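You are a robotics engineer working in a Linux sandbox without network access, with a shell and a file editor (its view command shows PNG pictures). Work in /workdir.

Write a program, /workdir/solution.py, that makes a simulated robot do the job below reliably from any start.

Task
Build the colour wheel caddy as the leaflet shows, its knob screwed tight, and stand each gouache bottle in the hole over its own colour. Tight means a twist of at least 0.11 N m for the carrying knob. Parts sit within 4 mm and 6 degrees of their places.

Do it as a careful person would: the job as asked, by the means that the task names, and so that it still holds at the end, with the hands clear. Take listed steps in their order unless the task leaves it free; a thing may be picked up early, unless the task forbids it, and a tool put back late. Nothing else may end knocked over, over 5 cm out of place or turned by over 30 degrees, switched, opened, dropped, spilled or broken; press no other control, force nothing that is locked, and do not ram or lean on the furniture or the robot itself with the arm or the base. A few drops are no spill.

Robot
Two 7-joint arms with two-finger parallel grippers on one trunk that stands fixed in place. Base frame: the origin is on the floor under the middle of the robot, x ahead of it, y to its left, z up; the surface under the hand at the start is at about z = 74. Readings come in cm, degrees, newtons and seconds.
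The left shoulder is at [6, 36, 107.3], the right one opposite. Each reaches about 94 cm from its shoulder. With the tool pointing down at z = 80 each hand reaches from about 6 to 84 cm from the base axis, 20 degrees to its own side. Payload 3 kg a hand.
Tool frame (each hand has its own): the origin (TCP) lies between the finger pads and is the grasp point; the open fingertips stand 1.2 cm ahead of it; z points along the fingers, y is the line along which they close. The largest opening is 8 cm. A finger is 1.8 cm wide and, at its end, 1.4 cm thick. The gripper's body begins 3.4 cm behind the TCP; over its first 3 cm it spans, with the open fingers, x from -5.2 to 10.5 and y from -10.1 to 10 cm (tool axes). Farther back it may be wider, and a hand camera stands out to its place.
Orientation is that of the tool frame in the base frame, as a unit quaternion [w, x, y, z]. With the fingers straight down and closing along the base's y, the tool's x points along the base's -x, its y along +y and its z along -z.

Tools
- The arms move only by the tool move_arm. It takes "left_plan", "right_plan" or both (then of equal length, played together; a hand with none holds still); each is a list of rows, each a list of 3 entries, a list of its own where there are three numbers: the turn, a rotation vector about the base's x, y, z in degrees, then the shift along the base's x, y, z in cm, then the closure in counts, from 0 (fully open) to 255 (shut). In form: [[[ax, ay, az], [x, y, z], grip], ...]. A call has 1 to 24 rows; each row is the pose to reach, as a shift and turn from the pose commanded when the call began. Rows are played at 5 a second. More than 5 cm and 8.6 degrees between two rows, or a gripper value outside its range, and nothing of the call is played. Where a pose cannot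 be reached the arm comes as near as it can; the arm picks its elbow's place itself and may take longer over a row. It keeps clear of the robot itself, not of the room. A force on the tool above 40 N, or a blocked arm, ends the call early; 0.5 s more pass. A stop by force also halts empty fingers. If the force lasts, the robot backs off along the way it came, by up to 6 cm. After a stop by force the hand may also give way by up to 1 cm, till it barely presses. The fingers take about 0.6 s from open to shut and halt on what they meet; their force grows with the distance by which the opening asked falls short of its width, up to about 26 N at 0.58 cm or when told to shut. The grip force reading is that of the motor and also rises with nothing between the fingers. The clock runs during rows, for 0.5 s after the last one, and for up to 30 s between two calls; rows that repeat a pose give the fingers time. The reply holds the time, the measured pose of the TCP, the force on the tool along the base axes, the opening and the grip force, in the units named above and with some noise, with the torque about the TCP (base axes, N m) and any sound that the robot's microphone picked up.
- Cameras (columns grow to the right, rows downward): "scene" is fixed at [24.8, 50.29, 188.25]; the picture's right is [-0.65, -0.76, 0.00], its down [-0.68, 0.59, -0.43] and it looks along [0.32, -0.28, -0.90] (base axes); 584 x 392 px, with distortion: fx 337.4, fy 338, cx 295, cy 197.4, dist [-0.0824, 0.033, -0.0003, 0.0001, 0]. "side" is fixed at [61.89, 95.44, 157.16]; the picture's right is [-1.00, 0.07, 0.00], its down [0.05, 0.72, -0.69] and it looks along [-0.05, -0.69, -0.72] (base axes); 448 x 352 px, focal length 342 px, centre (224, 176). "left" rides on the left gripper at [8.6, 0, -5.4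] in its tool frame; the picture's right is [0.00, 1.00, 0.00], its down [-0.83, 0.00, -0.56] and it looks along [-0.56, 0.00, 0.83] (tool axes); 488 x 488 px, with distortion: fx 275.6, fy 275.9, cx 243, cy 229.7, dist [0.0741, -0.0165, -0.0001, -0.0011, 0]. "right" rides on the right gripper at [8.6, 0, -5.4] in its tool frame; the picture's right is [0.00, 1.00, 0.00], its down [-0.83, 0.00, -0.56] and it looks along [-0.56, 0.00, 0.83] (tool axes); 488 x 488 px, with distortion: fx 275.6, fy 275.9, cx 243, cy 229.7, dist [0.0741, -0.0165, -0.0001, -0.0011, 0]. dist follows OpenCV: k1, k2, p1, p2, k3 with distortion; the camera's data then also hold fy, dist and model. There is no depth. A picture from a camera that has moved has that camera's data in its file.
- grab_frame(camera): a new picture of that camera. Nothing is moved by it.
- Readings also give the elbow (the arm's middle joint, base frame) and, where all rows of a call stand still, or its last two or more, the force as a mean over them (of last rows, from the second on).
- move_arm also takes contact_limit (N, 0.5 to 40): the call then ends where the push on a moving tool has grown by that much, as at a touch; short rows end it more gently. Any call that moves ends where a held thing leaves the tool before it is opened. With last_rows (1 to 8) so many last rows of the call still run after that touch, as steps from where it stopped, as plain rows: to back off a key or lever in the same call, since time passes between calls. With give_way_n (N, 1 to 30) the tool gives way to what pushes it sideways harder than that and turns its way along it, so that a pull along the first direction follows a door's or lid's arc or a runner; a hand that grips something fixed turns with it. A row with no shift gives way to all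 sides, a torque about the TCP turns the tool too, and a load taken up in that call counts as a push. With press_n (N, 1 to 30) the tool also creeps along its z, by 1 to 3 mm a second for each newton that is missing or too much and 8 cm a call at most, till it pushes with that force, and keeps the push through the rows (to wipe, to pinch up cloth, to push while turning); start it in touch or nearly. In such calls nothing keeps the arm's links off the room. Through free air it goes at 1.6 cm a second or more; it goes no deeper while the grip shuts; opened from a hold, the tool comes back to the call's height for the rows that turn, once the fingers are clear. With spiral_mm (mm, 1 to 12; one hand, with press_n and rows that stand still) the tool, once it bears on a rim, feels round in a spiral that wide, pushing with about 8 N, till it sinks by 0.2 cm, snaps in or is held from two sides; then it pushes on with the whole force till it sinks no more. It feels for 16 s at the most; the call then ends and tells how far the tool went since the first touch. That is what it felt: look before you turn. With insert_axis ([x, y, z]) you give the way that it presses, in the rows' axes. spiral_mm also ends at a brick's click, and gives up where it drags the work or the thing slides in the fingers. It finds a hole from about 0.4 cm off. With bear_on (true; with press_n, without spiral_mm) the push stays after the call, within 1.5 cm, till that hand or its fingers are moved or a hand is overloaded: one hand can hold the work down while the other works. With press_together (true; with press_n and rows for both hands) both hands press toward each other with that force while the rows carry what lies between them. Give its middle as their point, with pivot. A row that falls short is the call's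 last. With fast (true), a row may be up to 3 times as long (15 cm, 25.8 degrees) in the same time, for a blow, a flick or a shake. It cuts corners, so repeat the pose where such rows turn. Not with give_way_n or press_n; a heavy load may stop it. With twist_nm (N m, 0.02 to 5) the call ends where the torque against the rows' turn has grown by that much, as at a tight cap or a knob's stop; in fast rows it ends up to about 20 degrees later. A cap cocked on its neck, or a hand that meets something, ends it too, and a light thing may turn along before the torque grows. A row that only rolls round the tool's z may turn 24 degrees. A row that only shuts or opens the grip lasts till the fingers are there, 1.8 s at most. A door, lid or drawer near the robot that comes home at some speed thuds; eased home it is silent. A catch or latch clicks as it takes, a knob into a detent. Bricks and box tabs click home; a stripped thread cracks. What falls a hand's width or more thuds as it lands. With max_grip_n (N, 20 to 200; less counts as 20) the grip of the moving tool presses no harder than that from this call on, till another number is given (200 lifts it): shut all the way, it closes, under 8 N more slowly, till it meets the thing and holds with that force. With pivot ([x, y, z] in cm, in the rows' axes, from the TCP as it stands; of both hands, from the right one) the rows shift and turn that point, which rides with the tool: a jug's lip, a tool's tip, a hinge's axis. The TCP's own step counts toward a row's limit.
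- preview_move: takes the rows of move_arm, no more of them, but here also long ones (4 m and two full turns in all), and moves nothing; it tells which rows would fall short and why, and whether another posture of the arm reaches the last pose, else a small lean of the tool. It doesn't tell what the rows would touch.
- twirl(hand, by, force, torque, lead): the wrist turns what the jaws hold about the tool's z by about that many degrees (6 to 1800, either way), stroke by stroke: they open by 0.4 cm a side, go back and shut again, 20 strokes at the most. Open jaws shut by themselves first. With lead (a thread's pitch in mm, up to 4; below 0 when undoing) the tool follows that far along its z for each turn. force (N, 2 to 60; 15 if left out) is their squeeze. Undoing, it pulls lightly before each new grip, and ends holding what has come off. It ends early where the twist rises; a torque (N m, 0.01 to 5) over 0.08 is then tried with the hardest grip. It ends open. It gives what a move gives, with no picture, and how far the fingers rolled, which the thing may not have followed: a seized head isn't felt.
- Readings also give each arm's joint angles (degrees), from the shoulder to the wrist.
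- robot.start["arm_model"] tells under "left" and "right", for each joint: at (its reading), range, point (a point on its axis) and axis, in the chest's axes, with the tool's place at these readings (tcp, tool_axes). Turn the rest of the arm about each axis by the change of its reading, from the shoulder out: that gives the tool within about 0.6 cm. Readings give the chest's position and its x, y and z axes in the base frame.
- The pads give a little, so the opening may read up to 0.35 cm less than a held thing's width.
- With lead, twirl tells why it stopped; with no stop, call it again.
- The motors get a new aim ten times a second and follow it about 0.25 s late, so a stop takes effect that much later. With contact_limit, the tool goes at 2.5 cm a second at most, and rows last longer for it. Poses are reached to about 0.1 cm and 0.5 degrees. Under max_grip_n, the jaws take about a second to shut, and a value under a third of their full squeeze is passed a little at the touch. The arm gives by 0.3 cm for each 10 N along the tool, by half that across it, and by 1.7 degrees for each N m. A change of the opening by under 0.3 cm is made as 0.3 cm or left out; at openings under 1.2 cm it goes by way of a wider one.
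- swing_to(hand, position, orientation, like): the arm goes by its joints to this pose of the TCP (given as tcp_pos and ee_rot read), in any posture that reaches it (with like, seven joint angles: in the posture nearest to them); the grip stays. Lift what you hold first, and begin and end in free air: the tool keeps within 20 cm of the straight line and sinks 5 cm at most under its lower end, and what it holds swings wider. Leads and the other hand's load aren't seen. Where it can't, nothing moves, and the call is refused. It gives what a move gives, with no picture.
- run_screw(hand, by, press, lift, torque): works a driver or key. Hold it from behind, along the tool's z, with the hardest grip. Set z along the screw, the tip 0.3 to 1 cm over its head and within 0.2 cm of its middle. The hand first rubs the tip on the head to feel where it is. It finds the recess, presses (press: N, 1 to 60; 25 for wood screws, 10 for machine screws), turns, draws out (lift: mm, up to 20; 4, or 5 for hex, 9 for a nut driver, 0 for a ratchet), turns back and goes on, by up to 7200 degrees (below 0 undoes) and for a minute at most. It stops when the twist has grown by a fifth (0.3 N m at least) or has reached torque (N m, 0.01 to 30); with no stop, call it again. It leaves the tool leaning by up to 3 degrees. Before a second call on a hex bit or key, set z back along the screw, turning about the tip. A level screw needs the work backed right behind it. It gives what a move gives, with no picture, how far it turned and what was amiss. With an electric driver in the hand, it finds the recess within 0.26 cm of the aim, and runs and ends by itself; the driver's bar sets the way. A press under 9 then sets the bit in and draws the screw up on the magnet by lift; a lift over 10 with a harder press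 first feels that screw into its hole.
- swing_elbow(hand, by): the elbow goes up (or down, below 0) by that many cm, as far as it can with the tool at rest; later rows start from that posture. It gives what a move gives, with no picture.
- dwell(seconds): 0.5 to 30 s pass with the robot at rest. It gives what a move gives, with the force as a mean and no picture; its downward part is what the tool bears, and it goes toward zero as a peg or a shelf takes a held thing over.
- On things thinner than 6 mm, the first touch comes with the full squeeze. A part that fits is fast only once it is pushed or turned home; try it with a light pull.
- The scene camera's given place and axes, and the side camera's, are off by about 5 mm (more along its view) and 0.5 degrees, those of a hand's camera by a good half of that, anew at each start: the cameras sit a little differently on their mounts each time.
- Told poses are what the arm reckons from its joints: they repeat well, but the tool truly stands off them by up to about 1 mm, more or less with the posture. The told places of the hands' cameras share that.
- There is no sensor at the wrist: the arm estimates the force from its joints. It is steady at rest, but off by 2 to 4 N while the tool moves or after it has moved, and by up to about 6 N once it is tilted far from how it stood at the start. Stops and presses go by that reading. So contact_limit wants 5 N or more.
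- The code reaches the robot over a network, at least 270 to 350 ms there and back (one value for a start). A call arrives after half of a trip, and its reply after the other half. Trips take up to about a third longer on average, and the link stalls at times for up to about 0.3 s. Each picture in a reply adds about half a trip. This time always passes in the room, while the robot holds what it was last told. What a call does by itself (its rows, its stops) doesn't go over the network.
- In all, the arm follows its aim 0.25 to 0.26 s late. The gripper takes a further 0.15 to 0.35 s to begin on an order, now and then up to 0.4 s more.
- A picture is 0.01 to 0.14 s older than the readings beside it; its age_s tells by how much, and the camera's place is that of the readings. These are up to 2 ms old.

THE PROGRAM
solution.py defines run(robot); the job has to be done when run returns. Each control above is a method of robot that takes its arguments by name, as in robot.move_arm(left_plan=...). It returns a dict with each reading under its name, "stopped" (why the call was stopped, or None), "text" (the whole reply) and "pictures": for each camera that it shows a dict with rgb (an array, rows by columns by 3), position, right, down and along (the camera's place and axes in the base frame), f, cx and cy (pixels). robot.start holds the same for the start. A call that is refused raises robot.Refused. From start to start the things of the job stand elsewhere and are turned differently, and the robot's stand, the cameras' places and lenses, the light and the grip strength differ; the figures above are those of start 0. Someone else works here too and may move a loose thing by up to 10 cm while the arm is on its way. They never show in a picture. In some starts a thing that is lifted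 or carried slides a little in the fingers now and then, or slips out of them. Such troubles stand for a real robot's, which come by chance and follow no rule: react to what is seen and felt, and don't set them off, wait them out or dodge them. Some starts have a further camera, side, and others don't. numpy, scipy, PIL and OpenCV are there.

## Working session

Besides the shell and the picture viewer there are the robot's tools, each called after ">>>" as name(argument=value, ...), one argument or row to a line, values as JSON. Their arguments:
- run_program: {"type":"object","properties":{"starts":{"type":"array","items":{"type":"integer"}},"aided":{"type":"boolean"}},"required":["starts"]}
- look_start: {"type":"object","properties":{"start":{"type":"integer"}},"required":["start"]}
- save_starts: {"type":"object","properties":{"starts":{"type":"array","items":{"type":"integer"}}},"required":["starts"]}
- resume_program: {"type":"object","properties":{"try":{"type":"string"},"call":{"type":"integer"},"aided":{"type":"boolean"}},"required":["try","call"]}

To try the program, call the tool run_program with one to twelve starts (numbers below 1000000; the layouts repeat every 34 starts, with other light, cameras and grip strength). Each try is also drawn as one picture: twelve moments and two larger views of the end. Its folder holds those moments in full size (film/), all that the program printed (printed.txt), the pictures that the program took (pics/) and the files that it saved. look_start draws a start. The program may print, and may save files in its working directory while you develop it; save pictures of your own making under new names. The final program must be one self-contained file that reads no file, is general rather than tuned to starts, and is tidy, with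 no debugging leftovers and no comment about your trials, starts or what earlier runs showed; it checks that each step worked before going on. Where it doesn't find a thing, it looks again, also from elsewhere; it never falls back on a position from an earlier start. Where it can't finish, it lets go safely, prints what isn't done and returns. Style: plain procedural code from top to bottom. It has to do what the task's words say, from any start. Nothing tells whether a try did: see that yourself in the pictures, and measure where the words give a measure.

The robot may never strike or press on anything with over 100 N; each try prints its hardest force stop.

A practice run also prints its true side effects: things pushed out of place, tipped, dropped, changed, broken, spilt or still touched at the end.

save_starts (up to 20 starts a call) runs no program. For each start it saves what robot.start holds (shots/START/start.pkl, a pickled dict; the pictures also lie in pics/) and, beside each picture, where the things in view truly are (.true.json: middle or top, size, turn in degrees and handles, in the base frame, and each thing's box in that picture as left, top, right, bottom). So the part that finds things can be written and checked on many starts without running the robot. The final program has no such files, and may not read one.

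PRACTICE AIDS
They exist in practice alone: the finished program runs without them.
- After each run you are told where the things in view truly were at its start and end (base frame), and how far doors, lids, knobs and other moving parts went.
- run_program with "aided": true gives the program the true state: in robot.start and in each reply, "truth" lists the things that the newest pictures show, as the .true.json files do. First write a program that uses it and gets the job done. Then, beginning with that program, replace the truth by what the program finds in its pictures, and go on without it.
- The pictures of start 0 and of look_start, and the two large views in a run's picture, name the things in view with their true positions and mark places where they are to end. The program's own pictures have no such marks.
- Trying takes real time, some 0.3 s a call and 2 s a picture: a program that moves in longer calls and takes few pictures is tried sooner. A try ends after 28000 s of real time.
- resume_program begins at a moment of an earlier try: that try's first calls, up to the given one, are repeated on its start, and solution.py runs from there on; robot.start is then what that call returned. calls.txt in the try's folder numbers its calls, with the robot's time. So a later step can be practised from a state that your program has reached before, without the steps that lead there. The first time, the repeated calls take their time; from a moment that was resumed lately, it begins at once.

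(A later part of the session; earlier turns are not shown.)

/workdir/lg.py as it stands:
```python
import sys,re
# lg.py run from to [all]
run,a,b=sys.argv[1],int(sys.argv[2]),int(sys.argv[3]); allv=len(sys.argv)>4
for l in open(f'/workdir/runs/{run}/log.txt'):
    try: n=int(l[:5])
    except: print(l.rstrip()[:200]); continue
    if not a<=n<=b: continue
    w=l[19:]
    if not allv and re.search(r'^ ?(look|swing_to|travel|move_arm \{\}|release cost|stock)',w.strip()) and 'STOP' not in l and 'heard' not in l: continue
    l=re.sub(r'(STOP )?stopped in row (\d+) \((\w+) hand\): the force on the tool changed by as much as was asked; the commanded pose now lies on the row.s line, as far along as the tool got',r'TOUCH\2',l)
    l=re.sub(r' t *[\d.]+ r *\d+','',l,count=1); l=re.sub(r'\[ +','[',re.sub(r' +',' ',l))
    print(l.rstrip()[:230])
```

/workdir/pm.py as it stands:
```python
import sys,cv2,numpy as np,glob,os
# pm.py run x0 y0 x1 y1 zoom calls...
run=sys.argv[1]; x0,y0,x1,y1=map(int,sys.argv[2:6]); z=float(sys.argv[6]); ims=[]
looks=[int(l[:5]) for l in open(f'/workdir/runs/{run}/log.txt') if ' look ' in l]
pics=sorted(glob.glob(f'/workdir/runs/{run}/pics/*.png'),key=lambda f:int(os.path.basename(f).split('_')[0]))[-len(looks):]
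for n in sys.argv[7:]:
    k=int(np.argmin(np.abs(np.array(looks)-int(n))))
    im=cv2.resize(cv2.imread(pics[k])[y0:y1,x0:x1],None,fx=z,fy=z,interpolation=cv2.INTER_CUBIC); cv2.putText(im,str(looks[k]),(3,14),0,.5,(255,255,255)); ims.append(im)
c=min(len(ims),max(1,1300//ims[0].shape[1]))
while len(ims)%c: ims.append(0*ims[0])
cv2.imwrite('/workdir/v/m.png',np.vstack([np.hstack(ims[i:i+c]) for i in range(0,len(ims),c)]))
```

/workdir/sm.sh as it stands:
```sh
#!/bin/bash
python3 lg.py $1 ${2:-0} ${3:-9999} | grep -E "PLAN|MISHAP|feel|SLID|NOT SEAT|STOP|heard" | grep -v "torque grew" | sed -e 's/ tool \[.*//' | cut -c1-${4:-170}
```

>>> run_program(
  starts=[137,138,139,141,142,143,145,149,150,153,154,157],
  aided=true,
)

```text
start 137: the program ran to its end; ended at 1064 s after 458 calls; force stops 0; side effects: none; picture: runs/034_start137/film.png
truly, at the start (base frame, cm): colour wheel base middle [72.5, 5.0, 79.3], turned 90.0 degrees; spacer pillar middle [67.5, 38.0, 77.3], turned -137.0 degrees; spacer pillar middle [52.1, 31.2, 76.7], turned -10.0 degrees; spacer pillar middle [55.7, 28.0, 76.7], turned -76.0 degrees; spacer pillar middle [53.2, -2.9, 76.7], turned -78.0 degrees; guide plate middle [82.5, 28.6, 75.6], turned 162.0 degrees; red gouache bottle middle [86.8, -35.3, 79.5], turned -137.0 degrees; orange gouache bottle middle [86.8, -1.9, 79.5], turned 78.0 degrees; yellow gouache bottle middle [68.8, -36.9, 79.5], turned 35.0 degrees; green gouache bottle middle [75.8, -29.8, 79.5], turned 58.0 degrees; teal gouache bottle middle [67.5, -28.4, 79.5], turned -121.0 degrees; blue gouache bottle middle [72.8, -13.3, 79.5], turned 80.0 degrees; purple gouache bottle middle [83.8, -23.1, 79.5], turned -110.0 degrees; pink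 gouache bottle middle [73.0, -22.7, 79.5], turned 104.0 degrees; carrying knob middle [49.6, -22.5, 75.5], turned 121.0 degrees; caddy project board middle [74.0, 1.2, 74.8], turned -96.0 degrees
truly, at the end (base frame, cm): colour wheel base middle [72.5, 4.8, 79.3], turned 90.0 degrees; spacer pillar middle [74.9, 2.4, 78.7], turned 133.0 degrees; spacer pillar middle [69.8, 6.9, 78.8], turned 167.0 degrees; spacer pillar middle [70.1, 2.4, 78.7], turned -176.0 degrees; spacer pillar middle [74.3, 6.3, 78.9], turned -124.0 degrees; guide plate middle [73.1, 12.1, 78.9], turned 95.0 degrees; red gouache bottle middle [86.8, -35.3, 79.5], turned -137.0 degrees; orange gouache bottle middle [86.8, -1.9, 79.5], turned 78.0 degrees; yellow gouache bottle middle [68.8, -36.9, 79.5], turned 35.0 degrees; green gouache bottle middle [75.8, -29.8, 79.5], turned 58.0 degrees; teal gouache bottle middle [67.5, -28.4, 79.5], turned -121.0 degrees; blue gouache bottle middle [72.8, -13.3, 79.5], turned 80.0 degrees; purple gouache bottle middle [83.8, -23.1, 79.5], turned -110.0 degrees; pink gouache bottle middle [73.0, -22.7, 79.5], turned 104.0 degrees; carrying knob middle [49.6, -22.5, 75.5], turned 121.0 degrees
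Not done: pillar 4, plate, knob, green, yellow, orange, red, pink, purple, blue, teal, the knob's tightening
built 3 calls 458 real 1997

start 138: the program ran to its end; ended at 1932 s after 960 calls; force stops 0; side effects: none; picture: runs/034_start138/film.png
truly, at the start (base frame, cm): colour wheel base middle [64.7, 4.7, 79.1], turned 89.0 degrees; spacer pillar middle [49.2, 42.1, 77.2], turned -1.0 degrees; spacer pillar middle [46.7, 29.3, 76.7], turned 66.0 degrees; spacer pillar middle [47.1, 35.5, 76.7], turned -150.0 degrees; spacer pillar middle [46.7, 0.5, 76.7], turned -66.0 degrees; guide plate middle [68.3, 44.9, 75.7], turned -108.0 degrees; red gouache bottle middle [64.3, -12.8, 79.3], turned -65.0 degrees; orange gouache bottle middle [79.8, 1.9, 79.3], turned -33.0 degrees; yellow gouache bottle middle [89.1, -25.0, 75.6], turned -86.0 degrees; green gouache bottle middle [81.2, -12.1, 79.3], turned -81.0 degrees; teal gouache bottle middle [70.7, -28.6, 78.7], turned 22.0 degrees; blue gouache bottle middle [80.0, 9.5, 79.3], turned 170.0 degrees; purple gouache bottle middle [76.4, -14.8, 79.3], turned 167.0 degrees; pink gouache bottle middle [83.4, -28.1, 78.7], turned -87.0 degrees; carrying knob middle [57.0, -34.8, 75.6], turned -161.0 degrees; painted t-shirt middle [74.4, -41.7, 77.3], its own corners (two of the hem, then the upper outer ends) [[73.5, -33.8, 74.2], [74.8, -40.9, 74.2], [64.9, -47.2, 74.2], [81.8, -35.7, 74.2]], the middle of its top edge [72.7, -50.1, 74.6], 20% lying open
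truly, at the end (base frame, cm): colour wheel base middle [65.1, 3.3, 79.1], turned 83.0 degrees; spacer pillar middle [67.1, 0.8, 78.5], turned -63.0 degrees; spacer pillar middle [42.0, 0.3, 74.8], turned 89.0 degrees; spacer pillar middle [63.1, 5.7, 78.5], turned 80.0 degrees; spacer pillar middle [62.6, 1.3, 78.5], turned 168.0 degrees; guide plate middle [68.3, 44.9, 75.7], turned -108.0 degrees; red gouache bottle middle [64.3, -12.8, 79.3], turned -65.0 degrees; orange gouache bottle middle [79.8, 1.9, 79.3], turned -33.0 degrees; yellow gouache bottle middle [89.1, -25.0, 75.6], turned -86.0 degrees; green gouache bottle middle [81.2, -12.1, 79.3], turned -81.0 degrees; teal gouache bottle middle [70.7, -28.6, 78.7], turned 22.0 degrees; blue gouache bottle middle [80.0, 9.5, 79.3], turned 170.0 degrees; purple gouache bottle middle [76.4, -14.8, 79.3], turned 167.0 degrees; pink gouache bottle middle [83.4, -28.1, 78.7], turned -87.0 degrees; carrying knob middle [57.0, -34.8, 75.6], turned -161.0 degrees
Not done: pillar 3, plate, knob, green, yellow, orange, red, pink, purple, blue, teal, the knob's tightening
built 3 calls 960 real 2835

start 139: the program ran to its end; ended at 1180 s after 515 calls; force stops 0; side effects: none; picture: runs/034_start139/film.png
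truly, at the start (base frame, cm): colour wheel base middle [69.0, 5.4, 80.0], turned -91.0 degrees; spacer pillar middle [57.9, 46.4, 77.3], turned 157.0 degrees; spacer pillar middle [54.9, 35.8, 77.9], turned 1.0 degrees; spacer pillar middle [62.9, 45.3, 77.9], turned -111.0 degrees; spacer pillar middle [49.4, 9.9, 77.3], turned -25.0 degrees; guide plate middle [75.0, 27.6, 76.2], turned 100.0 degrees; red gouache bottle middle [72.7, -32.9, 80.1], turned -31.0 degrees; orange gouache bottle middle [84.2, 3.9, 80.1], turned 119.0 degrees; yellow gouache bottle middle [73.6, -27.3, 80.1], turned -165.0 degrees; green gouache bottle middle [66.2, -33.2, 80.1], turned -105.0 degrees; teal gouache bottle middle [65.7, -27.3, 80.1], turned 116.0 degrees; blue gouache bottle middle [85.9, -7.6, 80.1], turned -162.0 degrees; purple gouache bottle middle [79.8, -27.8, 80.1], turned -167.0 degrees; pink gouache bottle middle [82.5, -34.3, 80.1], turned -63.0 degrees; carrying knob middle [53.0, -16.0, 76.6], turned 122.0 degrees; caddy project board middle [71.0, 5.4, 75.4], turned -91.0 degrees
truly, at the end (base frame, cm): colour wheel base middle [69.0, 5.4, 80.0], turned -91.0 degrees; spacer pillar middle [71.4, 7.5, 79.4], turned 14.0 degrees; spacer pillar middle [66.5, 7.5, 79.4], turned 142.0 degrees; spacer pillar middle [71.4, 2.9, 79.3], turned 158.0 degrees; spacer pillar middle [66.5, 3.0, 79.3], turned -51.0 degrees; guide plate middle [69.0, 6.5, 85.1], turned 90.0 degrees; red gouache bottle middle [72.7, -32.9, 80.1], turned -31.0 degrees; orange gouache bottle middle [84.2, 3.9, 80.1], turned 119.0 degrees; yellow gouache bottle middle [73.6, -27.3, 80.1], turned -165.0 degrees; green gouache bottle middle [66.2, -33.2, 80.1], turned -105.0 degrees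; teal gouache bottle middle [65.7, -27.3, 80.1], turned 116.0 degrees; blue gouache bottle middle [85.9, -7.6, 80.1], turned -162.0 degrees; purple gouache bottle middle [79.8, -27.8, 80.1], turned -167.0 degrees; pink gouache bottle middle [82.5, -34.3, 80.1], turned -63.0 degrees; carrying knob middle [53.2, -15.9, 76.6], turned 96.0 degrees
Not done: plate, knob, green, yellow, orange, red, pink, purple, blue, teal, the knob's tightening
built 4 calls 515 real 1534

start 141: the program ran to its end; ended at 1413 s after 599 calls; force stops 0; side effects: none; picture: runs/034_start141/film.png
truly, at the start (base frame, cm): colour wheel base middle [66.8, 13.9, 80.0], turned -87.0 degrees; spacer pillar middle [53.0, 54.3, 77.4], turned 47.0 degrees; spacer pillar middle [57.9, 49.5, 78.0], turned -154.0 degrees; spacer pillar middle [51.7, 41.6, 78.0], turned 50.0 degrees; spacer pillar middle [39.8, 21.1, 77.4], turned -44.0 degrees; guide plate middle [73.1, 45.1, 76.3], turned -151.0 degrees; red gouache bottle middle [85.9, -15.8, 80.2], turned 128.0 degrees; orange gouache bottle middle [77.0, -5.9, 80.2], turned -171.0 degrees; yellow gouache bottle middle [79.8, -22.1, 80.2], turned -140.0 degrees; green gouache bottle middle [67.3, -23.9, 80.2], turned -101.0 degrees; teal gouache bottle middle [70.8, -8.8, 80.2], turned -157.0 degrees; blue gouache bottle middle [85.1, 8.7, 80.2], turned -88.0 degrees; purple gouache bottle middle [78.3, -14.2, 80.2], turned -120.0 degrees; pink gouache bottle middle [93.1, -31.5, 76.2], turned -174.0 degrees; carrying knob middle [65.4, -18.5, 76.8], turned -37.0 degrees; painted t-shirt middle [76.6, -39.5, 77.8], its own corners (two of the hem, then the upper outer ends) [[75.8, -31.7, 74.8], [76.9,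 -38.8, 74.8], [67.0, -44.9, 74.8], [83.9, -33.8, 74.8]], the middle of its top edge [74.7, -48.0, 75.1], 20% lying open
truly, at the end (base frame, cm): colour wheel base middle [66.8, 13.9, 80.0], turned -87.0 degrees; spacer pillar middle [64.5, 11.3, 79.4], turned 23.0 degrees; spacer pillar middle [71.3, 16.8, 78.2], turned -86.0 degrees; spacer pillar middle [69.3, 11.6, 79.4], turned -13.0 degrees; spacer pillar middle [100.2, 45.3, 75.4], turned -168.0 degrees; guide plate middle [65.8, 26.0, 78.2], turned -177.0 degrees; red gouache bottle middle [85.9, -15.8, 80.2], turned 128.0 degrees; orange gouache bottle middle [77.0, -5.9, 80.2], turned -171.0 degrees; yellow gouache bottle middle [79.8, -22.1, 80.2], turned -140.0 degrees; green gouache bottle middle [67.3, -23.9, 80.2], turned -101.0 degrees; teal gouache bottle middle [70.8, -8.9, 80.2], turned -157.0 degrees; blue gouache bottle middle [85.1, 8.7, 80.2], turned -88.0 degrees; purple gouache bottle middle [78.3, -14.2, 80.2], turned -120.0 degrees; pink gouache bottle middle [93.1, -31.5, 76.2], turned -174.0 degrees; carrying knob middle [65.8, -18.2, 76.8], turned 20.0 degrees
Not done: pillar 1, pillar 2, plate, knob, green, yellow, orange, red, pink, purple, blue, teal, the knob's tightening
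built 2 calls 599 real 2445

start 142: the program ran to its end; ended at 3343 s after 1547 calls; force stops 0; side effects: none; picture: runs/034_start142/film.png
truly, at the start (base frame, cm): colour wheel base middle [64.6, -1.7, 79.8], turned -87.0 degrees; spacer pillar middle [33.0, 36.7, 77.2], turned 19.0 degrees; spacer pillar middle [43.0, 21.5, 77.2], turned -143.0 degrees; spacer pillar middle [46.9, 24.0, 77.2], turned 30.0 degrees; spacer pillar middle [48.3, 3.5, 77.2], turned 82.0 degrees; guide plate middle [65.3, 27.9, 76.1], turned -177.0 degrees; red gouache bottle middle [91.5, -36.1, 76.0], turned -85.0 degrees; orange gouache bottle middle [79.4, -16.9, 80.0], turned -42.0 degrees; yellow gouache bottle middle [62.4, -19.4, 80.0], turned 173.0 degrees; green gouache bottle middle [72.1, -31.2, 80.0], turned 104.0 degrees; teal gouache bottle middle [73.0, -25.6, 80.0], turned 62.0 degrees; blue gouache bottle middle [81.3, -1.5, 80.0], turned -158.0 degrees; purple gouache bottle middle [66.3, -26.1, 80.0], turned 86.0 degrees; pink gouache bottle middle [65.8, -31.3, 80.0], turned 60.0 degrees; carrying knob middle [59.3, -26.4, 76.7], turned 50.0 degrees; caddy project board middle [66.1, 1.5, 75.4], turned -87.0 degrees
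truly, at the end (base frame, cm): colour wheel base middle [64.8, -1.7, 79.8], turned -88.0 degrees; spacer pillar middle [62.4, 0.5, 79.2], turned 177.0 degrees; spacer pillar middle [62.6, -4.2, 79.2], turned -176.0 degrees; spacer pillar middle [67.3, -4.0, 79.2], turned -37.0 degrees; spacer pillar middle [67.1, 0.7, 79.2], turned 155.0 degrees; guide plate middle [64.8, -1.8, 82.3], turned -178.0 degrees; red gouache bottle middle [71.6, -1.5, 81.3], turned -42.0 degrees; orange gouache bottle middle [69.4, 3.2, 81.3], turned 159.0 degrees; yellow gouache bottle middle [64.6, 4.9, 81.3], turned -170.0 degrees; green gouache bottle middle [59.9, 2.8, 81.3], turned 168.0 degrees; teal gouache bottle middle [58.1, -2.1, 81.3], turned 110.0 degrees; blue gouache bottle middle [60.3, -6.7, 81.3], turned -175.0 degrees; purple gouache bottle middle [65.1, -8.5, 81.3], turned 20.0 degrees; pink gouache bottle middle [69.8, -6.3, 81.3], turned -156.0 degrees; carrying knob middle [64.8, -1.7, 86.6], turned 31.0 degrees
The caddy is built and filled.
built 14 calls 1547 real 5093

start 143: the program ran to its end; ended at 1806 s after 738 calls; force stops 0; side effects: none; picture: runs/034_start143/film.png
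truly, at the start (base frame, cm): colour wheel base middle [64.3, 9.9, 79.2], turned -85.0 degrees; spacer pillar middle [40.3, 43.8, 76.7], turned -158.0 degrees; spacer pillar middle [58.9, 23.0, 77.3], turned -179.0 degrees; spacer pillar middle [57.4, 46.8, 77.3], turned -55.0 degrees; spacer pillar middle [42.4, 16.0, 76.7], turned 7.0 degrees; guide plate middle [66.7, 36.2, 75.6], turned -85.0 degrees; red gouache bottle middle [66.4, -24.8, 79.4], turned 128.0 degrees; orange gouache bottle middle [81.8, 7.6, 79.4], turned 77.0 degrees; yellow gouache bottle middle [68.8, -17.4, 79.4], turned 72.0 degrees; green gouache bottle middle [93.0, -23.2, 75.5], turned -82.0 degrees; teal gouache bottle middle [63.2, -8.9, 79.4], turned -85.0 degrees; blue gouache bottle middle [80.5, 1.9, 79.4], turned 174.0 degrees; purple gouache bottle middle [75.3, -34.2, 76.9], turned -161.0 degrees; pink gouache bottle middle [74.4, -12.7, 79.4], turned 69.0 degrees; carrying knob middle [51.6, -11.0, 75.9], turned -143.0 degrees; caddy project board middle [66.3, 10.1, 74.8], turned -85.0 degrees
truly, at the end (base frame, cm): colour wheel base middle [64.3, 9.9, 79.2], turned -85.0 degrees; spacer pillar middle [66.4, 12.2, 78.7], turned -141.0 degrees; spacer pillar middle [61.8, 12.0, 78.6], turned 174.0 degrees; spacer pillar middle [66.9, 7.8, 78.6], turned -135.0 degrees; spacer pillar middle [62.2, 7.3, 78.6], turned -28.0 degrees; guide plate middle [64.1, 11.3, 84.3], turned -90.0 degrees; red gouache bottle middle [66.4, -24.8, 79.4], turned 128.0 degrees; orange gouache bottle middle [81.8, 7.6, 79.4], turned 77.0 degrees; yellow gouache bottle middle [68.8, -17.4, 79.4], turned 72.0 degrees; green gouache bottle middle [93.0, -23.2, 75.5], turned -82.0 degrees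; teal gouache bottle middle [63.2, -8.9, 79.4], turned -85.0 degrees; blue gouache bottle middle [80.5, 1.9, 79.4], turned 174.0 degrees; purple gouache bottle middle [75.3, -34.2, 76.9], turned -161.0 degrees; pink gouache bottle middle [74.4, -12.7, 79.4], turned 69.0 degrees; carrying knob middle [51.8, -11.2, 75.9], turned -115.0 degrees
Not done: plate, knob, green, yellow, orange, red, pink, purple, blue, teal, the knob's tightening
built 4 calls 738 real 2730

start 145: the program ran to its end; ended at 1588 s after 677 calls; force stops 0; side effects: none; picture: runs/034_start145/film.png
truly, at the start (base frame, cm): colour wheel base middle [68.5, 6.3, 79.8], turned -117.0 degrees; spacer pillar middle [58.2, 46.8, 77.3], turned -1.0 degrees; spacer pillar middle [68.7, 46.2, 75.3], turned 174.0 degrees; spacer pillar middle [65.3, 31.0, 77.9], turned -120.0 degrees; spacer pillar middle [48.0, -4.3, 77.3], turned 64.0 degrees; guide plate middle [76.3, 29.3, 76.2], turned -97.0 degrees; red gouache bottle middle [62.7, -30.8, 80.0], turned 104.0 degrees; orange gouache bottle middle [85.4, -3.9, 80.0], turned 29.0 degrees; yellow gouache bottle middle [69.7, -30.1, 80.0], turned -30.0 degrees; green gouache bottle middle [89.8, -32.6, 76.1], turned -96.0 degrees; teal gouache bottle middle [63.4, -13.1, 80.0], turned -97.0 degrees; blue gouache bottle middle [81.8, -18.8, 80.0], turned -24.0 degrees; purple gouache bottle middle [64.1, -22.8, 80.0], turned 78.0 degrees; pink gouache bottle middle [71.2, -20.3, 80.0], turned 36.0 degrees; carrying knob middle [57.6, -15.4, 76.7], turned -83.0 degrees; painted t-shirt middle [69.3, -49.7, 77.8], its own corners (two of the hem, then the upper outer ends) [[69.8, -41.8, 74.7], [69.8, -49.0, 74.7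], [59.0, -53.4, 74.7], [77.6, -45.2, 74.7]], the middle of its top edge [66.1, -57.7, 75.1], 20% lying open
truly, at the end (base frame, cm): colour wheel base middle [68.4, 6.3, 79.8], turned -118.0 degrees; spacer pillar middle [69.4, 3.1, 79.2], turned -29.0 degrees; spacer pillar middle [65.3, 5.3, 79.2], turned 77.0 degrees; spacer pillar middle [67.5, 9.4, 79.2], turned 75.0 degrees; spacer pillar middle [75.0, 8.1, 77.9], turned 76.0 degrees; guide plate middle [74.8, 18.0, 77.8], turned -148.0 degrees; red gouache bottle middle [62.7, -30.8, 80.0], turned 104.0 degrees; orange gouache bottle middle [85.4, -3.9, 80.0], turned 29.0 degrees; yellow gouache bottle middle [69.7, -30.1, 80.0], turned -30.0 degrees; green gouache bottle middle [89.8, -32.6, 76.1], turned -96.0 degrees; teal gouache bottle middle [63.4, -13.1, 80.0], turned -97.0 degrees; blue gouache bottle middle [81.8, -18.8, 80.0], turned -24.0 degrees; purple gouache bottle middle [64.1, -22.8, 80.0], turned 78.0 degrees; pink gouache bottle middle [71.2, -20.3, 80.0], turned 36.0 degrees; carrying knob middle [58.1, -15.4, 76.7], turned -25.0 degrees
Not done: pillar 1, plate, knob, green, yellow, orange, red, pink, purple, blue, teal, the knob's tightening
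built 3 calls 677 real 2871

start 149: the program ran to its end; ended at 1389 s after 662 calls; force stops 0; side effects: none; picture: runs/034_start149/film.png
truly, at the start (base frame, cm): colour wheel base middle [62.7, -6.1, 78.5], turned -77.0 degrees; spacer pillar middle [53.6, 37.0, 76.0], turned 83.0 degrees; spacer pillar middle [48.3, 19.7, 76.0], turned 140.0 degrees; spacer pillar middle [44.2, 11.4, 76.0], turned -167.0 degrees; spacer pillar middle [43.7, -21.2, 76.0], turned 115.0 degrees; guide plate middle [68.7, 26.5, 74.9], turned -119.0 degrees; red gouache bottle middle [64.9, -38.8, 78.7], turned -98.0 degrees; orange gouache bottle middle [78.3, -21.4, 78.7], turned 165.0 degrees; yellow gouache bottle middle [58.1, -27.1, 78.7], turned -97.0 degrees; green gouache bottle middle [71.9, -39.3, 78.7], turned -160.0 degrees; teal gouache bottle middle [85.5, -39.0, 74.8], turned 85.0 degrees; blue gouache bottle middle [63.6, -23.4, 78.7], turned -21.0 degrees; purple gouache bottle middle [78.4, -45.1, 78.7], turned 117.0 degrees; pink gouache bottle middle [62.3, -46.7, 78.7], turned 69.0 degrees; carrying knob middle [52.6, -42.5, 75.4], turned -93.0 degrees; caddy project board middle [64.3, -8.2, 74.1], turned -93.0 degrees
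truly, at the end (base frame, cm): colour wheel base middle [62.7, -6.1, 78.5], turned -77.0 degrees; spacer pillar middle [59.9, -4.4, 77.9], turned -129.0 degrees; spacer pillar middle [64.5, -3.8, 78.1], turned -156.0 degrees; spacer pillar middle [60.9, -8.9, 77.9], turned 166.0 degrees; spacer pillar middle [65.5, -7.8, 77.9], turned 103.0 degrees; guide plate middle [61.8, 0.7, 79.9], turned -158.0 degrees; red gouache bottle middle [64.9, -38.8, 78.7], turned -98.0 degrees; orange gouache bottle middle [78.3, -21.4, 78.7], turned 165.0 degrees; yellow gouache bottle middle [58.1, -27.1, 78.7], turned -97.0 degrees; green gouache bottle middle [71.9, -39.3, 78.7], turned -160.0 degrees; teal gouache bottle middle [85.5, -39.0, 74.8], turned 85.0 degrees; blue gouache bottle middle [63.6, -23.4, 78.7], turned -21.0 degrees; purple gouache bottle middle [78.4, -45.1, 78.7], turned 117.0 degrees; pink gouache bottle middle [62.3, -46.7, 78.7], turned 69.0 degrees; carrying knob middle [52.6, -42.2, 75.4], turned -103.0 degrees
Not done: pillar 1, plate, knob, green, yellow, orange, red, pink, purple, blue, teal, the knob's tightening
built 3 calls 662 real 2678

start 150: the program ran to its end; ended at 1170 s after 513 calls; force stops 0; side effects: none; picture: runs/034_start150/film.png
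truly, at the start (base frame, cm): colour wheel base middle [71.2, -6.8, 78.3], turned -91.0 degrees; spacer pillar middle [49.1, 25.9, 75.8], turned 148.0 degrees; spacer pillar middle [55.8, 18.6, 75.8], turned 27.0 degrees; spacer pillar middle [65.2, 29.4, 76.4], turned -114.0 degrees; spacer pillar middle [49.4, 0.4, 75.8], turned 101.0 degrees; guide plate middle [79.8, 21.9, 74.8], turned 0.0 degrees; red gouache bottle middle [67.6, -37.2, 78.5], turned -15.0 degrees; orange gouache bottle middle [85.4, -28.3, 78.5], turned -72.0 degrees; yellow gouache bottle middle [72.9, -37.7, 78.5], turned 8.0 degrees; green gouache bottle middle [72.4, -43.8, 78.5], turned 76.0 degrees; teal gouache bottle middle [67.9, -24.9, 78.5], turned -91.0 degrees; blue gouache bottle middle [88.7, -22.7, 78.5], turned -136.0 degrees; purple gouache bottle middle [69.2, -30.8, 78.5], turned 165.0 degrees; pink gouache bottle middle [88.1, -39.5, 78.5], turned -77.0 degrees; carrying knob middle [52.6, -24.1, 74.7], turned 76.0 degrees; caddy project board middle [73.1, -6.9, 74.0], turned -91.0 degrees
truly, at the end (base frame, cm): colour wheel base middle [71.2, -6.8, 78.3], turned -91.0 degrees; spacer pillar middle [69.0, -4.6, 77.8], turned -51.0 degrees; spacer pillar middle [73.4, -9.1, 77.7], turned 96.0 degrees; spacer pillar middle [73.6, -4.7, 77.8], turned 173.0 degrees; spacer pillar middle [68.9, -9.0, 77.7], turned 50.0 degrees; guide plate middle [71.3, -5.5, 83.2], turned -1.0 degrees; red gouache bottle middle [67.6, -37.2, 78.5], turned -15.0 degrees; orange gouache bottle middle [85.4, -28.3, 78.5], turned -72.0 degrees; yellow gouache bottle middle [72.9, -37.7, 78.5], turned 8.0 degrees; green gouache bottle middle [72.4, -43.8, 78.5], turned 76.0 degrees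; teal gouache bottle middle [67.9, -24.9, 78.5], turned -91.0 degrees; blue gouache bottle middle [88.7, -22.7, 78.5], turned -136.0 degrees; purple gouache bottle middle [69.2, -30.8, 78.5], turned 165.0 degrees; pink gouache bottle middle [88.1, -39.5, 78.5], turned -77.0 degrees; carrying knob middle [52.6, -24.1, 74.7], turned 76.0 degrees
Not done: plate, knob, green, yellow, orange, red, pink, purple, blue, teal, the knob's tightening
built 4 calls 513 real 1523

start 153: the program ran to its end; ended at 1255 s after 543 calls; force stops 0; side effects: none; picture: runs/034_start153/film.png
truly, at the start (base frame, cm): colour wheel base middle [67.4, 0.3, 79.9], turned -92.0 degrees; spacer pillar middle [55.3, 35.4, 77.9], turned 178.0 degrees; spacer pillar middle [63.2, 31.5, 77.9], turned -172.0 degrees; spacer pillar middle [49.1, 21.5, 77.3], turned -71.0 degrees; spacer pillar middle [54.8, 15.5, 77.9], turned -138.0 degrees; guide plate middle [76.5, 26.0, 76.3], turned 178.0 degrees; red gouache bottle middle [91.6, -26.7, 76.2], turned -92.0 degrees; orange gouache bottle middle [74.3, -20.6, 80.0], turned -158.0 degrees; yellow gouache bottle middle [63.5, -25.1, 80.0], turned -92.0 degrees; green gouache bottle middle [78.2, -45.5, 76.6], turned -180.0 degrees; teal gouache bottle middle [65.5, -32.3, 80.0], turned -92.0 degrees; blue gouache bottle middle [83.9, -8.4, 80.0], turned 122.0 degrees; purple gouache bottle middle [76.1, -27.8, 80.0], turned 124.0 degrees; pink gouache bottle middle [91.3, -34.5, 76.2], turned -93.0 degrees; carrying knob middle [57.2, -25.8, 76.8], turned -36.0 degrees; caddy project board middle [69.3, 0.3, 75.5], turned -92.0 degrees
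truly, at the end (base frame, cm): colour wheel base middle [67.4, 0.3, 79.9], turned -92.0 degrees; spacer pillar middle [65.2, 2.7, 79.3], turned -50.0 degrees; spacer pillar middle [69.3, 2.1, 79.4], turned -127.0 degrees; spacer pillar middle [69.7, -2.1, 79.3], turned 2.0 degrees; spacer pillar middle [65.0, -1.9, 79.3], turned -165.0 degrees; guide plate middle [72.5, 5.2, 80.5], turned 175.0 degrees; red gouache bottle middle [91.6, -26.7, 76.2], turned -92.0 degrees; orange gouache bottle middle [74.3, -20.6, 80.0], turned -158.0 degrees; yellow gouache bottle middle [63.5, -25.1, 80.0], turned -92.0 degrees; green gouache bottle middle [78.2, -45.5, 76.6], turned -180.0 degrees; teal gouache bottle middle [65.5, -32.3, 80.0], turned -92.0 degrees; blue gouache bottle middle [83.9, -8.4, 80.0], turned 122.0 degrees; purple gouache bottle middle [76.1, -27.8, 80.0], turned 124.0 degrees; pink gouache bottle middle [91.3, -34.5, 76.2], turned -93.0 degrees; carrying knob middle [57.5, -25.4, 76.8], turned 22.0 degrees
Not done: pillar 1, plate, knob, green, yellow, orange, red, pink, purple, blue, teal, the knob's tightening
built 3 calls 543 real 2421

start 154: the program ran to its end; ended at 1704 s after 884 calls; force stops 0; side effects: none; picture: runs/034_start154/film.png
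truly, at the start (base frame, cm): colour wheel base middle [73.7, 9.8, 79.3], turned 70.0 degrees; spacer pillar middle [44.4, 34.3, 76.9], turned 41.0 degrees; spacer pillar middle [52.4, 32.5, 76.9], turned -15.0 degrees; spacer pillar middle [48.1, 22.2, 76.9], turned -105.0 degrees; spacer pillar middle [54.2, 0.9, 77.4], turned -137.0 degrees; guide plate middle [69.8, 34.2, 75.8], turned 90.0 degrees; red gouache bottle middle [74.0, -22.0, 79.5], turned -82.0 degrees; orange gouache bottle middle [80.1, -8.8, 79.5], turned 164.0 degrees; yellow gouache bottle middle [66.5, -41.9, 75.7], turned -2.0 degrees; green gouache bottle middle [91.3, -35.5, 75.7], turned 87.0 degrees; teal gouache bottle middle [64.8, -29.4, 79.5], turned -93.0 degrees; blue gouache bottle middle [65.3, -11.4, 79.5], turned 159.0 degrees; purple gouache bottle middle [80.5, -27.6, 79.5], turned 95.0 degrees; pink gouache bottle middle [74.9, -28.8, 79.5], turned -98.0 degrees; carrying knob middle [58.0, -21.5, 76.3], turned -66.0 degrees; caddy project board middle [69.6, 2.4, 75.1], turned -91.0 degrees
truly, at the end (base frame, cm): colour wheel base middle [73.7, 9.8, 79.3], turned 70.0 degrees; spacer pillar middle [76.6, 11.2, 78.8], turned 96.0 degrees; spacer pillar middle [75.0, 6.9, 78.8], turned -109.0 degrees; spacer pillar middle [70.7, 8.5, 78.8], turned -155.0 degrees; guide plate middle [73.6, 9.8, 81.7], turned -110.0 degrees; red gouache bottle middle [74.0, -22.0, 79.5], turned -82.0 degrees; orange gouache bottle middle [80.1, -8.8, 79.5], turned 164.0 degrees; yellow gouache bottle middle [66.5, -41.9, 75.7], turned -2.0 degrees; green gouache bottle middle [91.3, -35.5, 75.7], turned 87.0 degrees; teal gouache bottle middle [64.8, -29.4, 79.5], turned -93.0 degrees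; blue gouache bottle middle [65.3, -11.4, 79.5], turned 159.0 degrees; purple gouache bottle middle [80.5, -27.6, 79.5], turned 95.0 degrees; pink gouache bottle middle [74.9, -28.8, 79.5], turned -98.0 degrees; carrying knob middle [69.7, 9.6, 84.3], turned -21.0 degrees
Not done: knob, green, yellow, orange, red, pink, purple, blue, teal, the knob's tightening
built 5 calls 884 real 2527

start 157: the program ran to its end; ended at 1855 s after 884 calls; force stops 0; side effects: caddy guide was dropped, not set down; picture: runs/034_start157/film.png
truly, at the start (base frame, cm): colour wheel base middle [64.9, 12.6, 79.2], turned -90.0 degrees; spacer pillar middle [46.1, 51.5, 76.7], turned -54.0 degrees; spacer pillar middle [57.7, 29.1, 77.3], turned 149.0 degrees; spacer pillar middle [48.4, 31.5, 76.7], turned -38.0 degrees; spacer pillar middle [48.7, 8.5, 76.7], turned -91.0 degrees; guide plate middle [69.1, 36.4, 75.6], turned -89.0 degrees; red gouache bottle middle [83.0, -12.5, 79.4], turned -169.0 degrees; orange gouache bottle middle [82.3, -1.6, 79.4], turned -81.0 degrees; yellow gouache bottle middle [74.9, -30.7, 78.8], turned 50.0 degrees; green gouache bottle middle [83.0, -33.8, 75.5], turned -177.0 degrees; teal gouache bottle middle [70.4, -13.6, 79.4], turned 176.0 degrees; blue gouache bottle middle [79.2, 11.4, 79.4], turned 38.0 degrees; purple gouache bottle middle [90.9, -26.0, 75.5], turned -91.0 degrees; pink gouache bottle middle [65.1, -21.7, 79.4], turned 172.0 degrees; carrying knob middle [56.3, -12.0, 76.1], turned 14.0 degrees; painted t-shirt middle [72.9, -43.4, 77.1], its own corners (two of the hem, then the upper outer ends) [[72.3, -35.5, 74.1], [73.3, -42.6, 74.1], [63.1, -48.4, 74.0], [80.5, -37.7, 74.0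]], the middle of its top edge [70.8, -51.8, 74.4], 20% lying open
truly, at the end (base frame, cm): colour wheel base middle [64.9, 12.6, 79.2], turned -90.0 degrees; spacer pillar middle [67.3, 10.2, 78.6], turned -99.0 degrees; spacer pillar middle [62.6, 15.0, 78.6], turned -79.0 degrees; spacer pillar middle [67.3, 15.0, 78.6], turned -3.0 degrees; spacer pillar middle [62.6, 10.2, 78.6], turned -163.0 degrees; guide plate middle [65.0, 12.6, 81.7], turned -90.0 degrees; red gouache bottle middle [83.0, -12.5, 79.4], turned -169.0 degrees; orange gouache bottle middle [82.3, -1.6, 79.4], turned -81.0 degrees; yellow gouache bottle middle [74.9, -30.7, 78.8], turned 50.0 degrees; green gouache bottle middle [83.0, -33.8, 75.5], turned -177.0 degrees; teal gouache bottle middle [70.4, -13.6, 79.4], turned 176.0 degrees; blue gouache bottle middle [79.3, 11.4, 79.4], turned 38.0 degrees; purple gouache bottle middle [90.9, -26.0, 75.5], turned -91.0 degrees; pink gouache bottle middle [65.1, -21.7, 79.4], turned 172.0 degrees; carrying knob middle [41.3, 12.7, 77.1], turned 30.0 degrees
Not done: knob, green, yellow, orange, red, pink, purple, blue, teal, the knob's tightening
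built 5 calls 884 real 2744
```

```bash
cd /workdir && for s in 138 137 139; do echo == $s; ./sm.sh 034_start$s 0 9999 150 | grep -v feel | awk '{k=$0; sub(/^ *[0-9]+ /,"",k); sub(/at call.*/,"",k); if(k!=p)print; p=k}' | tail -22; done
```

```text
== 138
 499 MISHAP the left hand was stopped in row 1 (left hand): the held thing left the tool; the commanded pose is now the measured one at call 499
 515 PLAN pillar None [41.98 9.95 76.83] tilt 0 left ((4.5, 30, 0, 1.8), (315)) cost 1.4 pillar 1 [62.58 1.11 76.12] 0.0
 551 PLAN pillar None [42.05 -4.04 74.73] tilt 90 left ((4.1, -44, (0.9218348042163975), 2.0), (0)) cost 10.0 pillar 3 [67.39 5.05 76.05] 0.0
 570 MISHAP the caddy is not where it was at call 570
 605 PLAN pillar None [41.93 -0.06 74.73] tilt 90 left ((4.1, -44, (0.9218348042163975), 2.0), (0)) cost 10.2 pillar 3 [67.49 5.01 76.1 ] 0.0
 624 MISHAP the caddy is not where it was at call 624
 629 move_arm {'contact_limit': 7} l [43.22, -0.0, 80.56] F [-1.1, 2.1, -0.4] w 0.0 STOP stopped in row 1 (left hand): the held thing left the tool; t
 630 MISHAP the pillar has slipped out of the fingers at call 630
 652 PLAN pillar None [43.97 0.25 74.73] tilt 90 left ((4.6, -44, (0.9218348042163975), 2.0), (0)) cost 10.3 pillar 3 [67.51 5.01 76.12] 0.0
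 711 hold pillar SLID 0.12 [-0. -0.07 -0.04] turn [0.06 1.38 -0.05] score 0.71/0.57 gain 0.41/-0.36 TRUE[spacer e[0.08 -0.15 0.18] tilt 0.4/3]
 714 MISHAP the caddy is not where it was at call 714
 749 PLAN pillar None [42. -0.09 74.73] tilt 90 left ((4.1, -44, (0.9218348042163975), 2.0), (0)) cost 10.2 pillar 3 [67.5 5.02 76.11] 0.0
 765 hold pillar SLID 0.14 [0.08 -0. 0.11] turn [-0.11 0.2 0.1 ] score 0.76/0.62 gain 0.39/-0.35 TRUE[spacer e[0.02 -0.16 0.3 ] tilt 0.1/179]
 768 MISHAP the caddy is not where it was at call 768
 803 PLAN pillar None [41.92 0.05 74.73] tilt 90 left ((4.1, -44, (0.9218348042163975), 2.0), (0)) cost 10.1 pillar 3 [67.5 5.02 76.12] 0.0
 819 hold pillar SLID 0.06 [0.04 0.01 0.04] turn [-0.21 -0.07 0.2 ] score 0.65/0.58 gain 0.29/-0.17 TRUE[spacer e[0.02 -0.05 0.28] tilt 0.1/178]
 822 MISHAP the caddy is not where it was at call 822
 857 PLAN pillar None [41.95 -0.01 74.73] tilt 90 left ((4.1, -44, (0.9218348042163975), 2.0), (0)) cost 10.1 pillar 3 [67.5 5.01 76.14] 0.0
 869 hold pillar SLID 0.21 [-0.13 -0.1 0.09] turn [0.11 -0.39 -0.1 ] score 0.64/0.51 gain 0.33/-0.28 TRUE[spacer e[0.14 -0.17 0.2 ] tilt 89.8/97]
 876 MISHAP the caddy is not where it was at call 876
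 911 PLAN pillar None [41.88 0.17 74.73] tilt 90 left ((4.1, -44, (0.9218348042163975), 2.0), (0)) cost 10.1 pillar 3 [67.5 5.01 76.14] 0.0
 930 MISHAP the caddy is not where it was at call 930
== 137
 76 PLAN pillar None [55.7 27.95 76.68] tilt 0 left ((4.5, 30, 0, 1.8), (345)) cost 1.8 pillar 1 [70.15 2.51 75.82] 0.0
 106 PLAN pillar None [52.13 31.13 76.74] tilt 0 left ((4.5, 30, 0, 1.8), (345)) cost 1.5 pillar 4 [70.11 7.32 75.9 ] 0.0
 136 PLAN pillar None [53.2 -2.97 76.59] tilt 0 left ((4.5, -30, 0, 1.8), (300)) cost 1.6 pillar 3 [74.87 7.32 75.89] 0.0
 166 PLAN pillar None [67.5 37.96 77.31] tilt 0 left ((4.5, 10, 0, 1.8), (0)) cost 3.2 pillar 2 [74.89 2.52 75.93] 0.0
 202 PLAN plate None [82.43 28.58 75.13] tilt 0 left ((1.25, 0, 0, 1.6), (270)) cost 0.8 plate [72.49 4.93 81.28] 0.0
 216 MISHAP forced drop plate [1.18 5.88 0. ]
 219 MISHAP dropped at call 219
 234 NOT SEATED pillar 4
 240 PLAN pillar None [69.57 6.89 78.43] tilt 0 left ((4.2, -30, 0, 1.8), (270)) cost 10.8 None [46. 0. 73.82] 0.0
 246 MISHAP the fingers met something by the pillar (TOUCH5) at call 246
== 139
 84 PLAN pillar None [49.36 9.92 77.27] tilt 0 right ((4.5, -30, 0, 1.8), (60)) cost 1.2 pillar 3 [66.53 3.05 76.52] 0.0
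 113 PLAN pillar None [54.86 35.75 77.93] tilt 0 left ((4.5, -30, 0, 1.8), (195)) cost 1.7 pillar 2 [66.57 7.86 76.5 ] 0.0
 143 PLAN pillar None [57.79 46.43 77.27] tilt 0 left ((4.5, -20, 0, 1.8), (0)) cost 1.8 pillar 1 [71.38 7.79 76.47] 0.0
 173 PLAN pillar None [62.99 45.25 77.8 ] tilt 0 left ((4.5, 20, 0, 1.8), (0)) cost 2.0 pillar 4 [71.33 2.98 76.48] 0.0
 210 PLAN plate None [74.97 27.62 75.71] tilt 0 left ((1.25, 0, 0, 1.6), (270)) cost 1.0 plate [68.93 5.41 81.9 ] 0.0
 224 MISHAP forced drop plate [-0.02 0.5 0. ]
 227 MISHAP dropped at call 227
 250 MISHAP the caddy was not found again at call 250
```

```bash
cd /workdir && python3 lg.py 034_start138 0 720 | grep -E "PLAN|MISHAP| base |NOT SEAT|feel" | sed -e 's/ tool \[.*//' | cut -c1-150 | tail -62; python3 pm.py 034_start138 0 0 488 488 1.3 570 624
```

```text
 229 base [0.01 -0.01 -0.01] 0.02 score 0.96 193 TRUE[colour e[-0.01 -0.23 0.18] tilt 0.0/0]
 233 feel [0. 0. 0.] at [-0.02 0. 0.59]
 237 feel [0.06 -0.04 0. ] at [0.08 -0.07 0.65]
 241 feel [0.06 0.04 0. ] at [0.03 0.04 0.62]
 244 MISHAP the pillar has slipped out of the fingers at call 244
 260 base [0.38 -0.52 -0. ] 0.29 score 0.21 780 TRUE[colour e[-0.03 0.55 0.17] tilt 0.0/0]
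 268 base [0.01 0. -0. ] 0.01 score 0.76 1769 TRUE[colour e[-0.07 -0.22 0.21] tilt 0.0/0]
 268 base [0. 0. 0.] -0.00 score 0.76 1770 TRUE[colour e[-0.07 -0.22 0.21] tilt 0.0/0]
 268 NOT SEATED pillar 1
 268 NOT SEATED pillar 4
 274 PLAN pillar None [60.63 5.98 77.6 ] tilt 90 left ((4.6, 65, (0.8833667893821058), 2.0), (180)) cost 9.6 None [42. 10. 74.03] 0.0
 307 PLAN pillar None [64.76 4.28 77.6 ] tilt 90 left ((4.6, -55, (0.9251009443639471), 2.0), (0)) cost 18.0 None [39.4 -4. 74.73] 90.0
 340 PLAN pillar None [56.09 2.59 77.6 ] tilt 90 left ((4.6, -44, (0.9218348042163975), 2.0), (13)) cost 5.7 pillar 4 [63.09 5.65 76.16] 0.0
 356 base [-0.02 0.13 -0.08] 0.45 score 0.80 246 TRUE[colour e[-0.09 0. 0.13] tilt 0.0/0]
 359 base [-0.04 0.04 -0.01] 0.10 score 0.77 251 TRUE[colour e[-0.13 0.04 0.12] tilt 0.0/0]
 363 feel [0. 0. 0.] at [0.06 -0.01 0.68]
 367 feel [-0.04 0. 0. ] at [0.01 0.04 -0.03]
 373 base [0.11 -0.09 0. ] -0.13 score 0.82 402 TRUE[colour e[-0.02 -0.05 0.12] tilt 0.0/0]
 380 PLAN pillar None [41.86 -3.88 74.73] tilt 90 left ((4.6, -44, (0.9218348042163975), 2.0), (0)) cost 9.0 pillar 3 [67.54 5.21 76.07] 0.0
 396 base [0.05 0.07 0.03] -0.34 score 0.70 183 TRUE[colour e[0.02 0.02 0.15] tilt 0.0/0]
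 399 base [-0.05 0.01 -0.04] 0.51 score 0.59 191 TRUE[colour e[-0.02 0.04 0.11] tilt 0.0/0]
 399 MISHAP the caddy is not where it was at call 399
 428 base [-0.08 -0.25 0.01] 0.00 score 0.88 807 TRUE[colour e[-0.06 -0.23 0.16] tilt 0.0/0]
 434 PLAN pillar None [41.89 -3.96 74.73] tilt 90 left ((4.6, -44, (0.9218348042163975), 2.0), (0)) cost 9.0 pillar 3 [67.51 5.02 76.1 ] 0.0
 450 base [0.07 0.24 -0. ] 0.02 score 0.71 179 TRUE[colour e[0.01 0.01 0.16] tilt 0.0/0]
 453 base [-0.03 0.04 -0.06] 0.19 score 0.59 191 TRUE[colour e[-0.01 0.04 0.1 ] tilt 0.0/0]
 453 MISHAP the caddy is not where it was at call 453
 482 base [-0.08 -0.23 0.03] 0.02 score 0.91 807 TRUE[colour e[-0.07 -0.22 0.18] tilt 0.0/0]
 488 PLAN pillar None [41.89 -3.95 74.73] tilt 90 left ((4.6, -44, (0.9218348042163975), 2.0), (0)) cost 9.0 pillar 3 [67.5 5.02 76.13] 0.0
 499 MISHAP the left hand was stopped in row 1 (left hand): the held thing left the tool; the commanded pose is now the measured one at call 499
 515 base [0.01 -0.01 -0.01] -0.00 score 0.90 806 TRUE[colour e[-0.05 -0.24 0.17] tilt 0.0/0]
 515 PLAN pillar None [41.98 9.95 76.83] tilt 0 left ((4.5, 30, 0, 1.8), (315)) cost 1.4 pillar 1 [62.58 1.11 76.12] 0.0
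 531 base [-0.11 0.07 -0.09] 0.00 score 0.91 219 TRUE[colour e[-0.16 -0.17 0.08] tilt 0.0/0]
 534 base [-0.01 0.03 0.01] 0.01 score 0.85 215 TRUE[colour e[-0.17 -0.15 0.09] tilt 0.0/0]
 538 feel [0. 0. 0.] at [0.06 0.02 -0.03]
 544 base [-0.02 -0.05 0.02] -0.05 score 0.88 466 TRUE[colour e[-0.18 -0.2 0.11] tilt 0.0/0]
 551 PLAN pillar None [42.05 -4.04 74.73] tilt 90 left ((4.1, -44, (0.9218348042163975), 2.0), (0)) cost 10.0 pillar 3 [67.39 5.05 76.05] 0.0
 567 base [0.16 0.24 0.02] -0.11 score 0.68 172 TRUE[colour e[-0.02 0.04 0.13] tilt 0.0/0]
 570 base [-0.04 0.02 -0.02] 0.15 score 0.57 180 TRUE[colour e[-0.05 0.06 0.12] tilt 0.0/0]
 570 MISHAP the caddy is not where it was at call 570
 599 base [-0.06 -0.28 0.02] 0.09 score 0.91 767 TRUE[colour e[-0.08 -0.23 0.15] tilt 0.0/0]
 605 PLAN pillar None [41.93 -0.06 74.73] tilt 90 left ((4.1, -44, (0.9218348042163975), 2.0), (0)) cost 10.2 pillar 3 [67.49 5.01 76.1 ] 0.0
 621 base [0.07 0.25 -0.01] -0.12 score 0.67 173 TRUE[colour e[-0.01 0.02 0.14] tilt 0.0/0]
 624 base [-0.01 0.09 -0.01] -0.34 score 0.59 181 TRUE[colour e[-0.02 0.11 0.13] tilt 0.0/0]
 624 MISHAP the caddy is not where it was at call 624
 630 MISHAP the pillar has slipped out of the fingers at call 630
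 646 base [-0.05 -0.26 0.03] 0.15 score 0.92 768 TRUE[colour e[-0.06 -0.24 0.17] tilt 0.0/0]
 652 PLAN pillar None [43.97 0.25 74.73] tilt 90 left ((4.6, -44, (0.9218348042163975), 2.0), (0)) cost 10.3 pillar 3 [67.51 5.01 76.12] 0.0
 668 base [0.06 0.28 -0.02] -0.09 score 0.70 169 TRUE[colour e[-0. 0.04 0.15] tilt 0.0/0]
 671 base [-0.02 0.03 -0.02] -0.30 score 0.62 178 TRUE[colour e[-0.02 0.06 0.13] tilt 0.0/0]
 675 feel [0. 0. 0.] at [0.04 0.02 0.67]
 679 feel [-0.04 -0.02 0. ] at [0.02 -0.03 0.68]
 683 feel [-0.04 0.06 0. ] at [-0.02 0.06 0.67]
 687 feel [-0.08 -0.02 0. ] at [-0.04 -0.07 0.65]
 691 feel [0.1 -0.06 0. ] at [0.16 -0.01 0.66]
 695 feel [0.06 0.1 0. ] at [0.12 0.06 0.65]
 699 feel [-0.1 0.02 0. ] at [-0.08 0.03 0.65]
 703 feel [0.04 -0.12 0. ] at [0.07 -0.07 0.63]
 707 feel [-0.02 0.14 0. ] at [0.01 0.16 0.66]
 711 base [0.02 -0.03 0.02] 0.19 score 0.65 176 TRUE[colour e[-0.01 0.04 0.15] tilt 0.0/0]
 714 base [-0.03 0.03 -0.01] 0.42 score 0.57 170 TRUE[colour e[-0.04 0.07 0.15] tilt 0.0/0]
 714 MISHAP the caddy is not where it was at call 714
```

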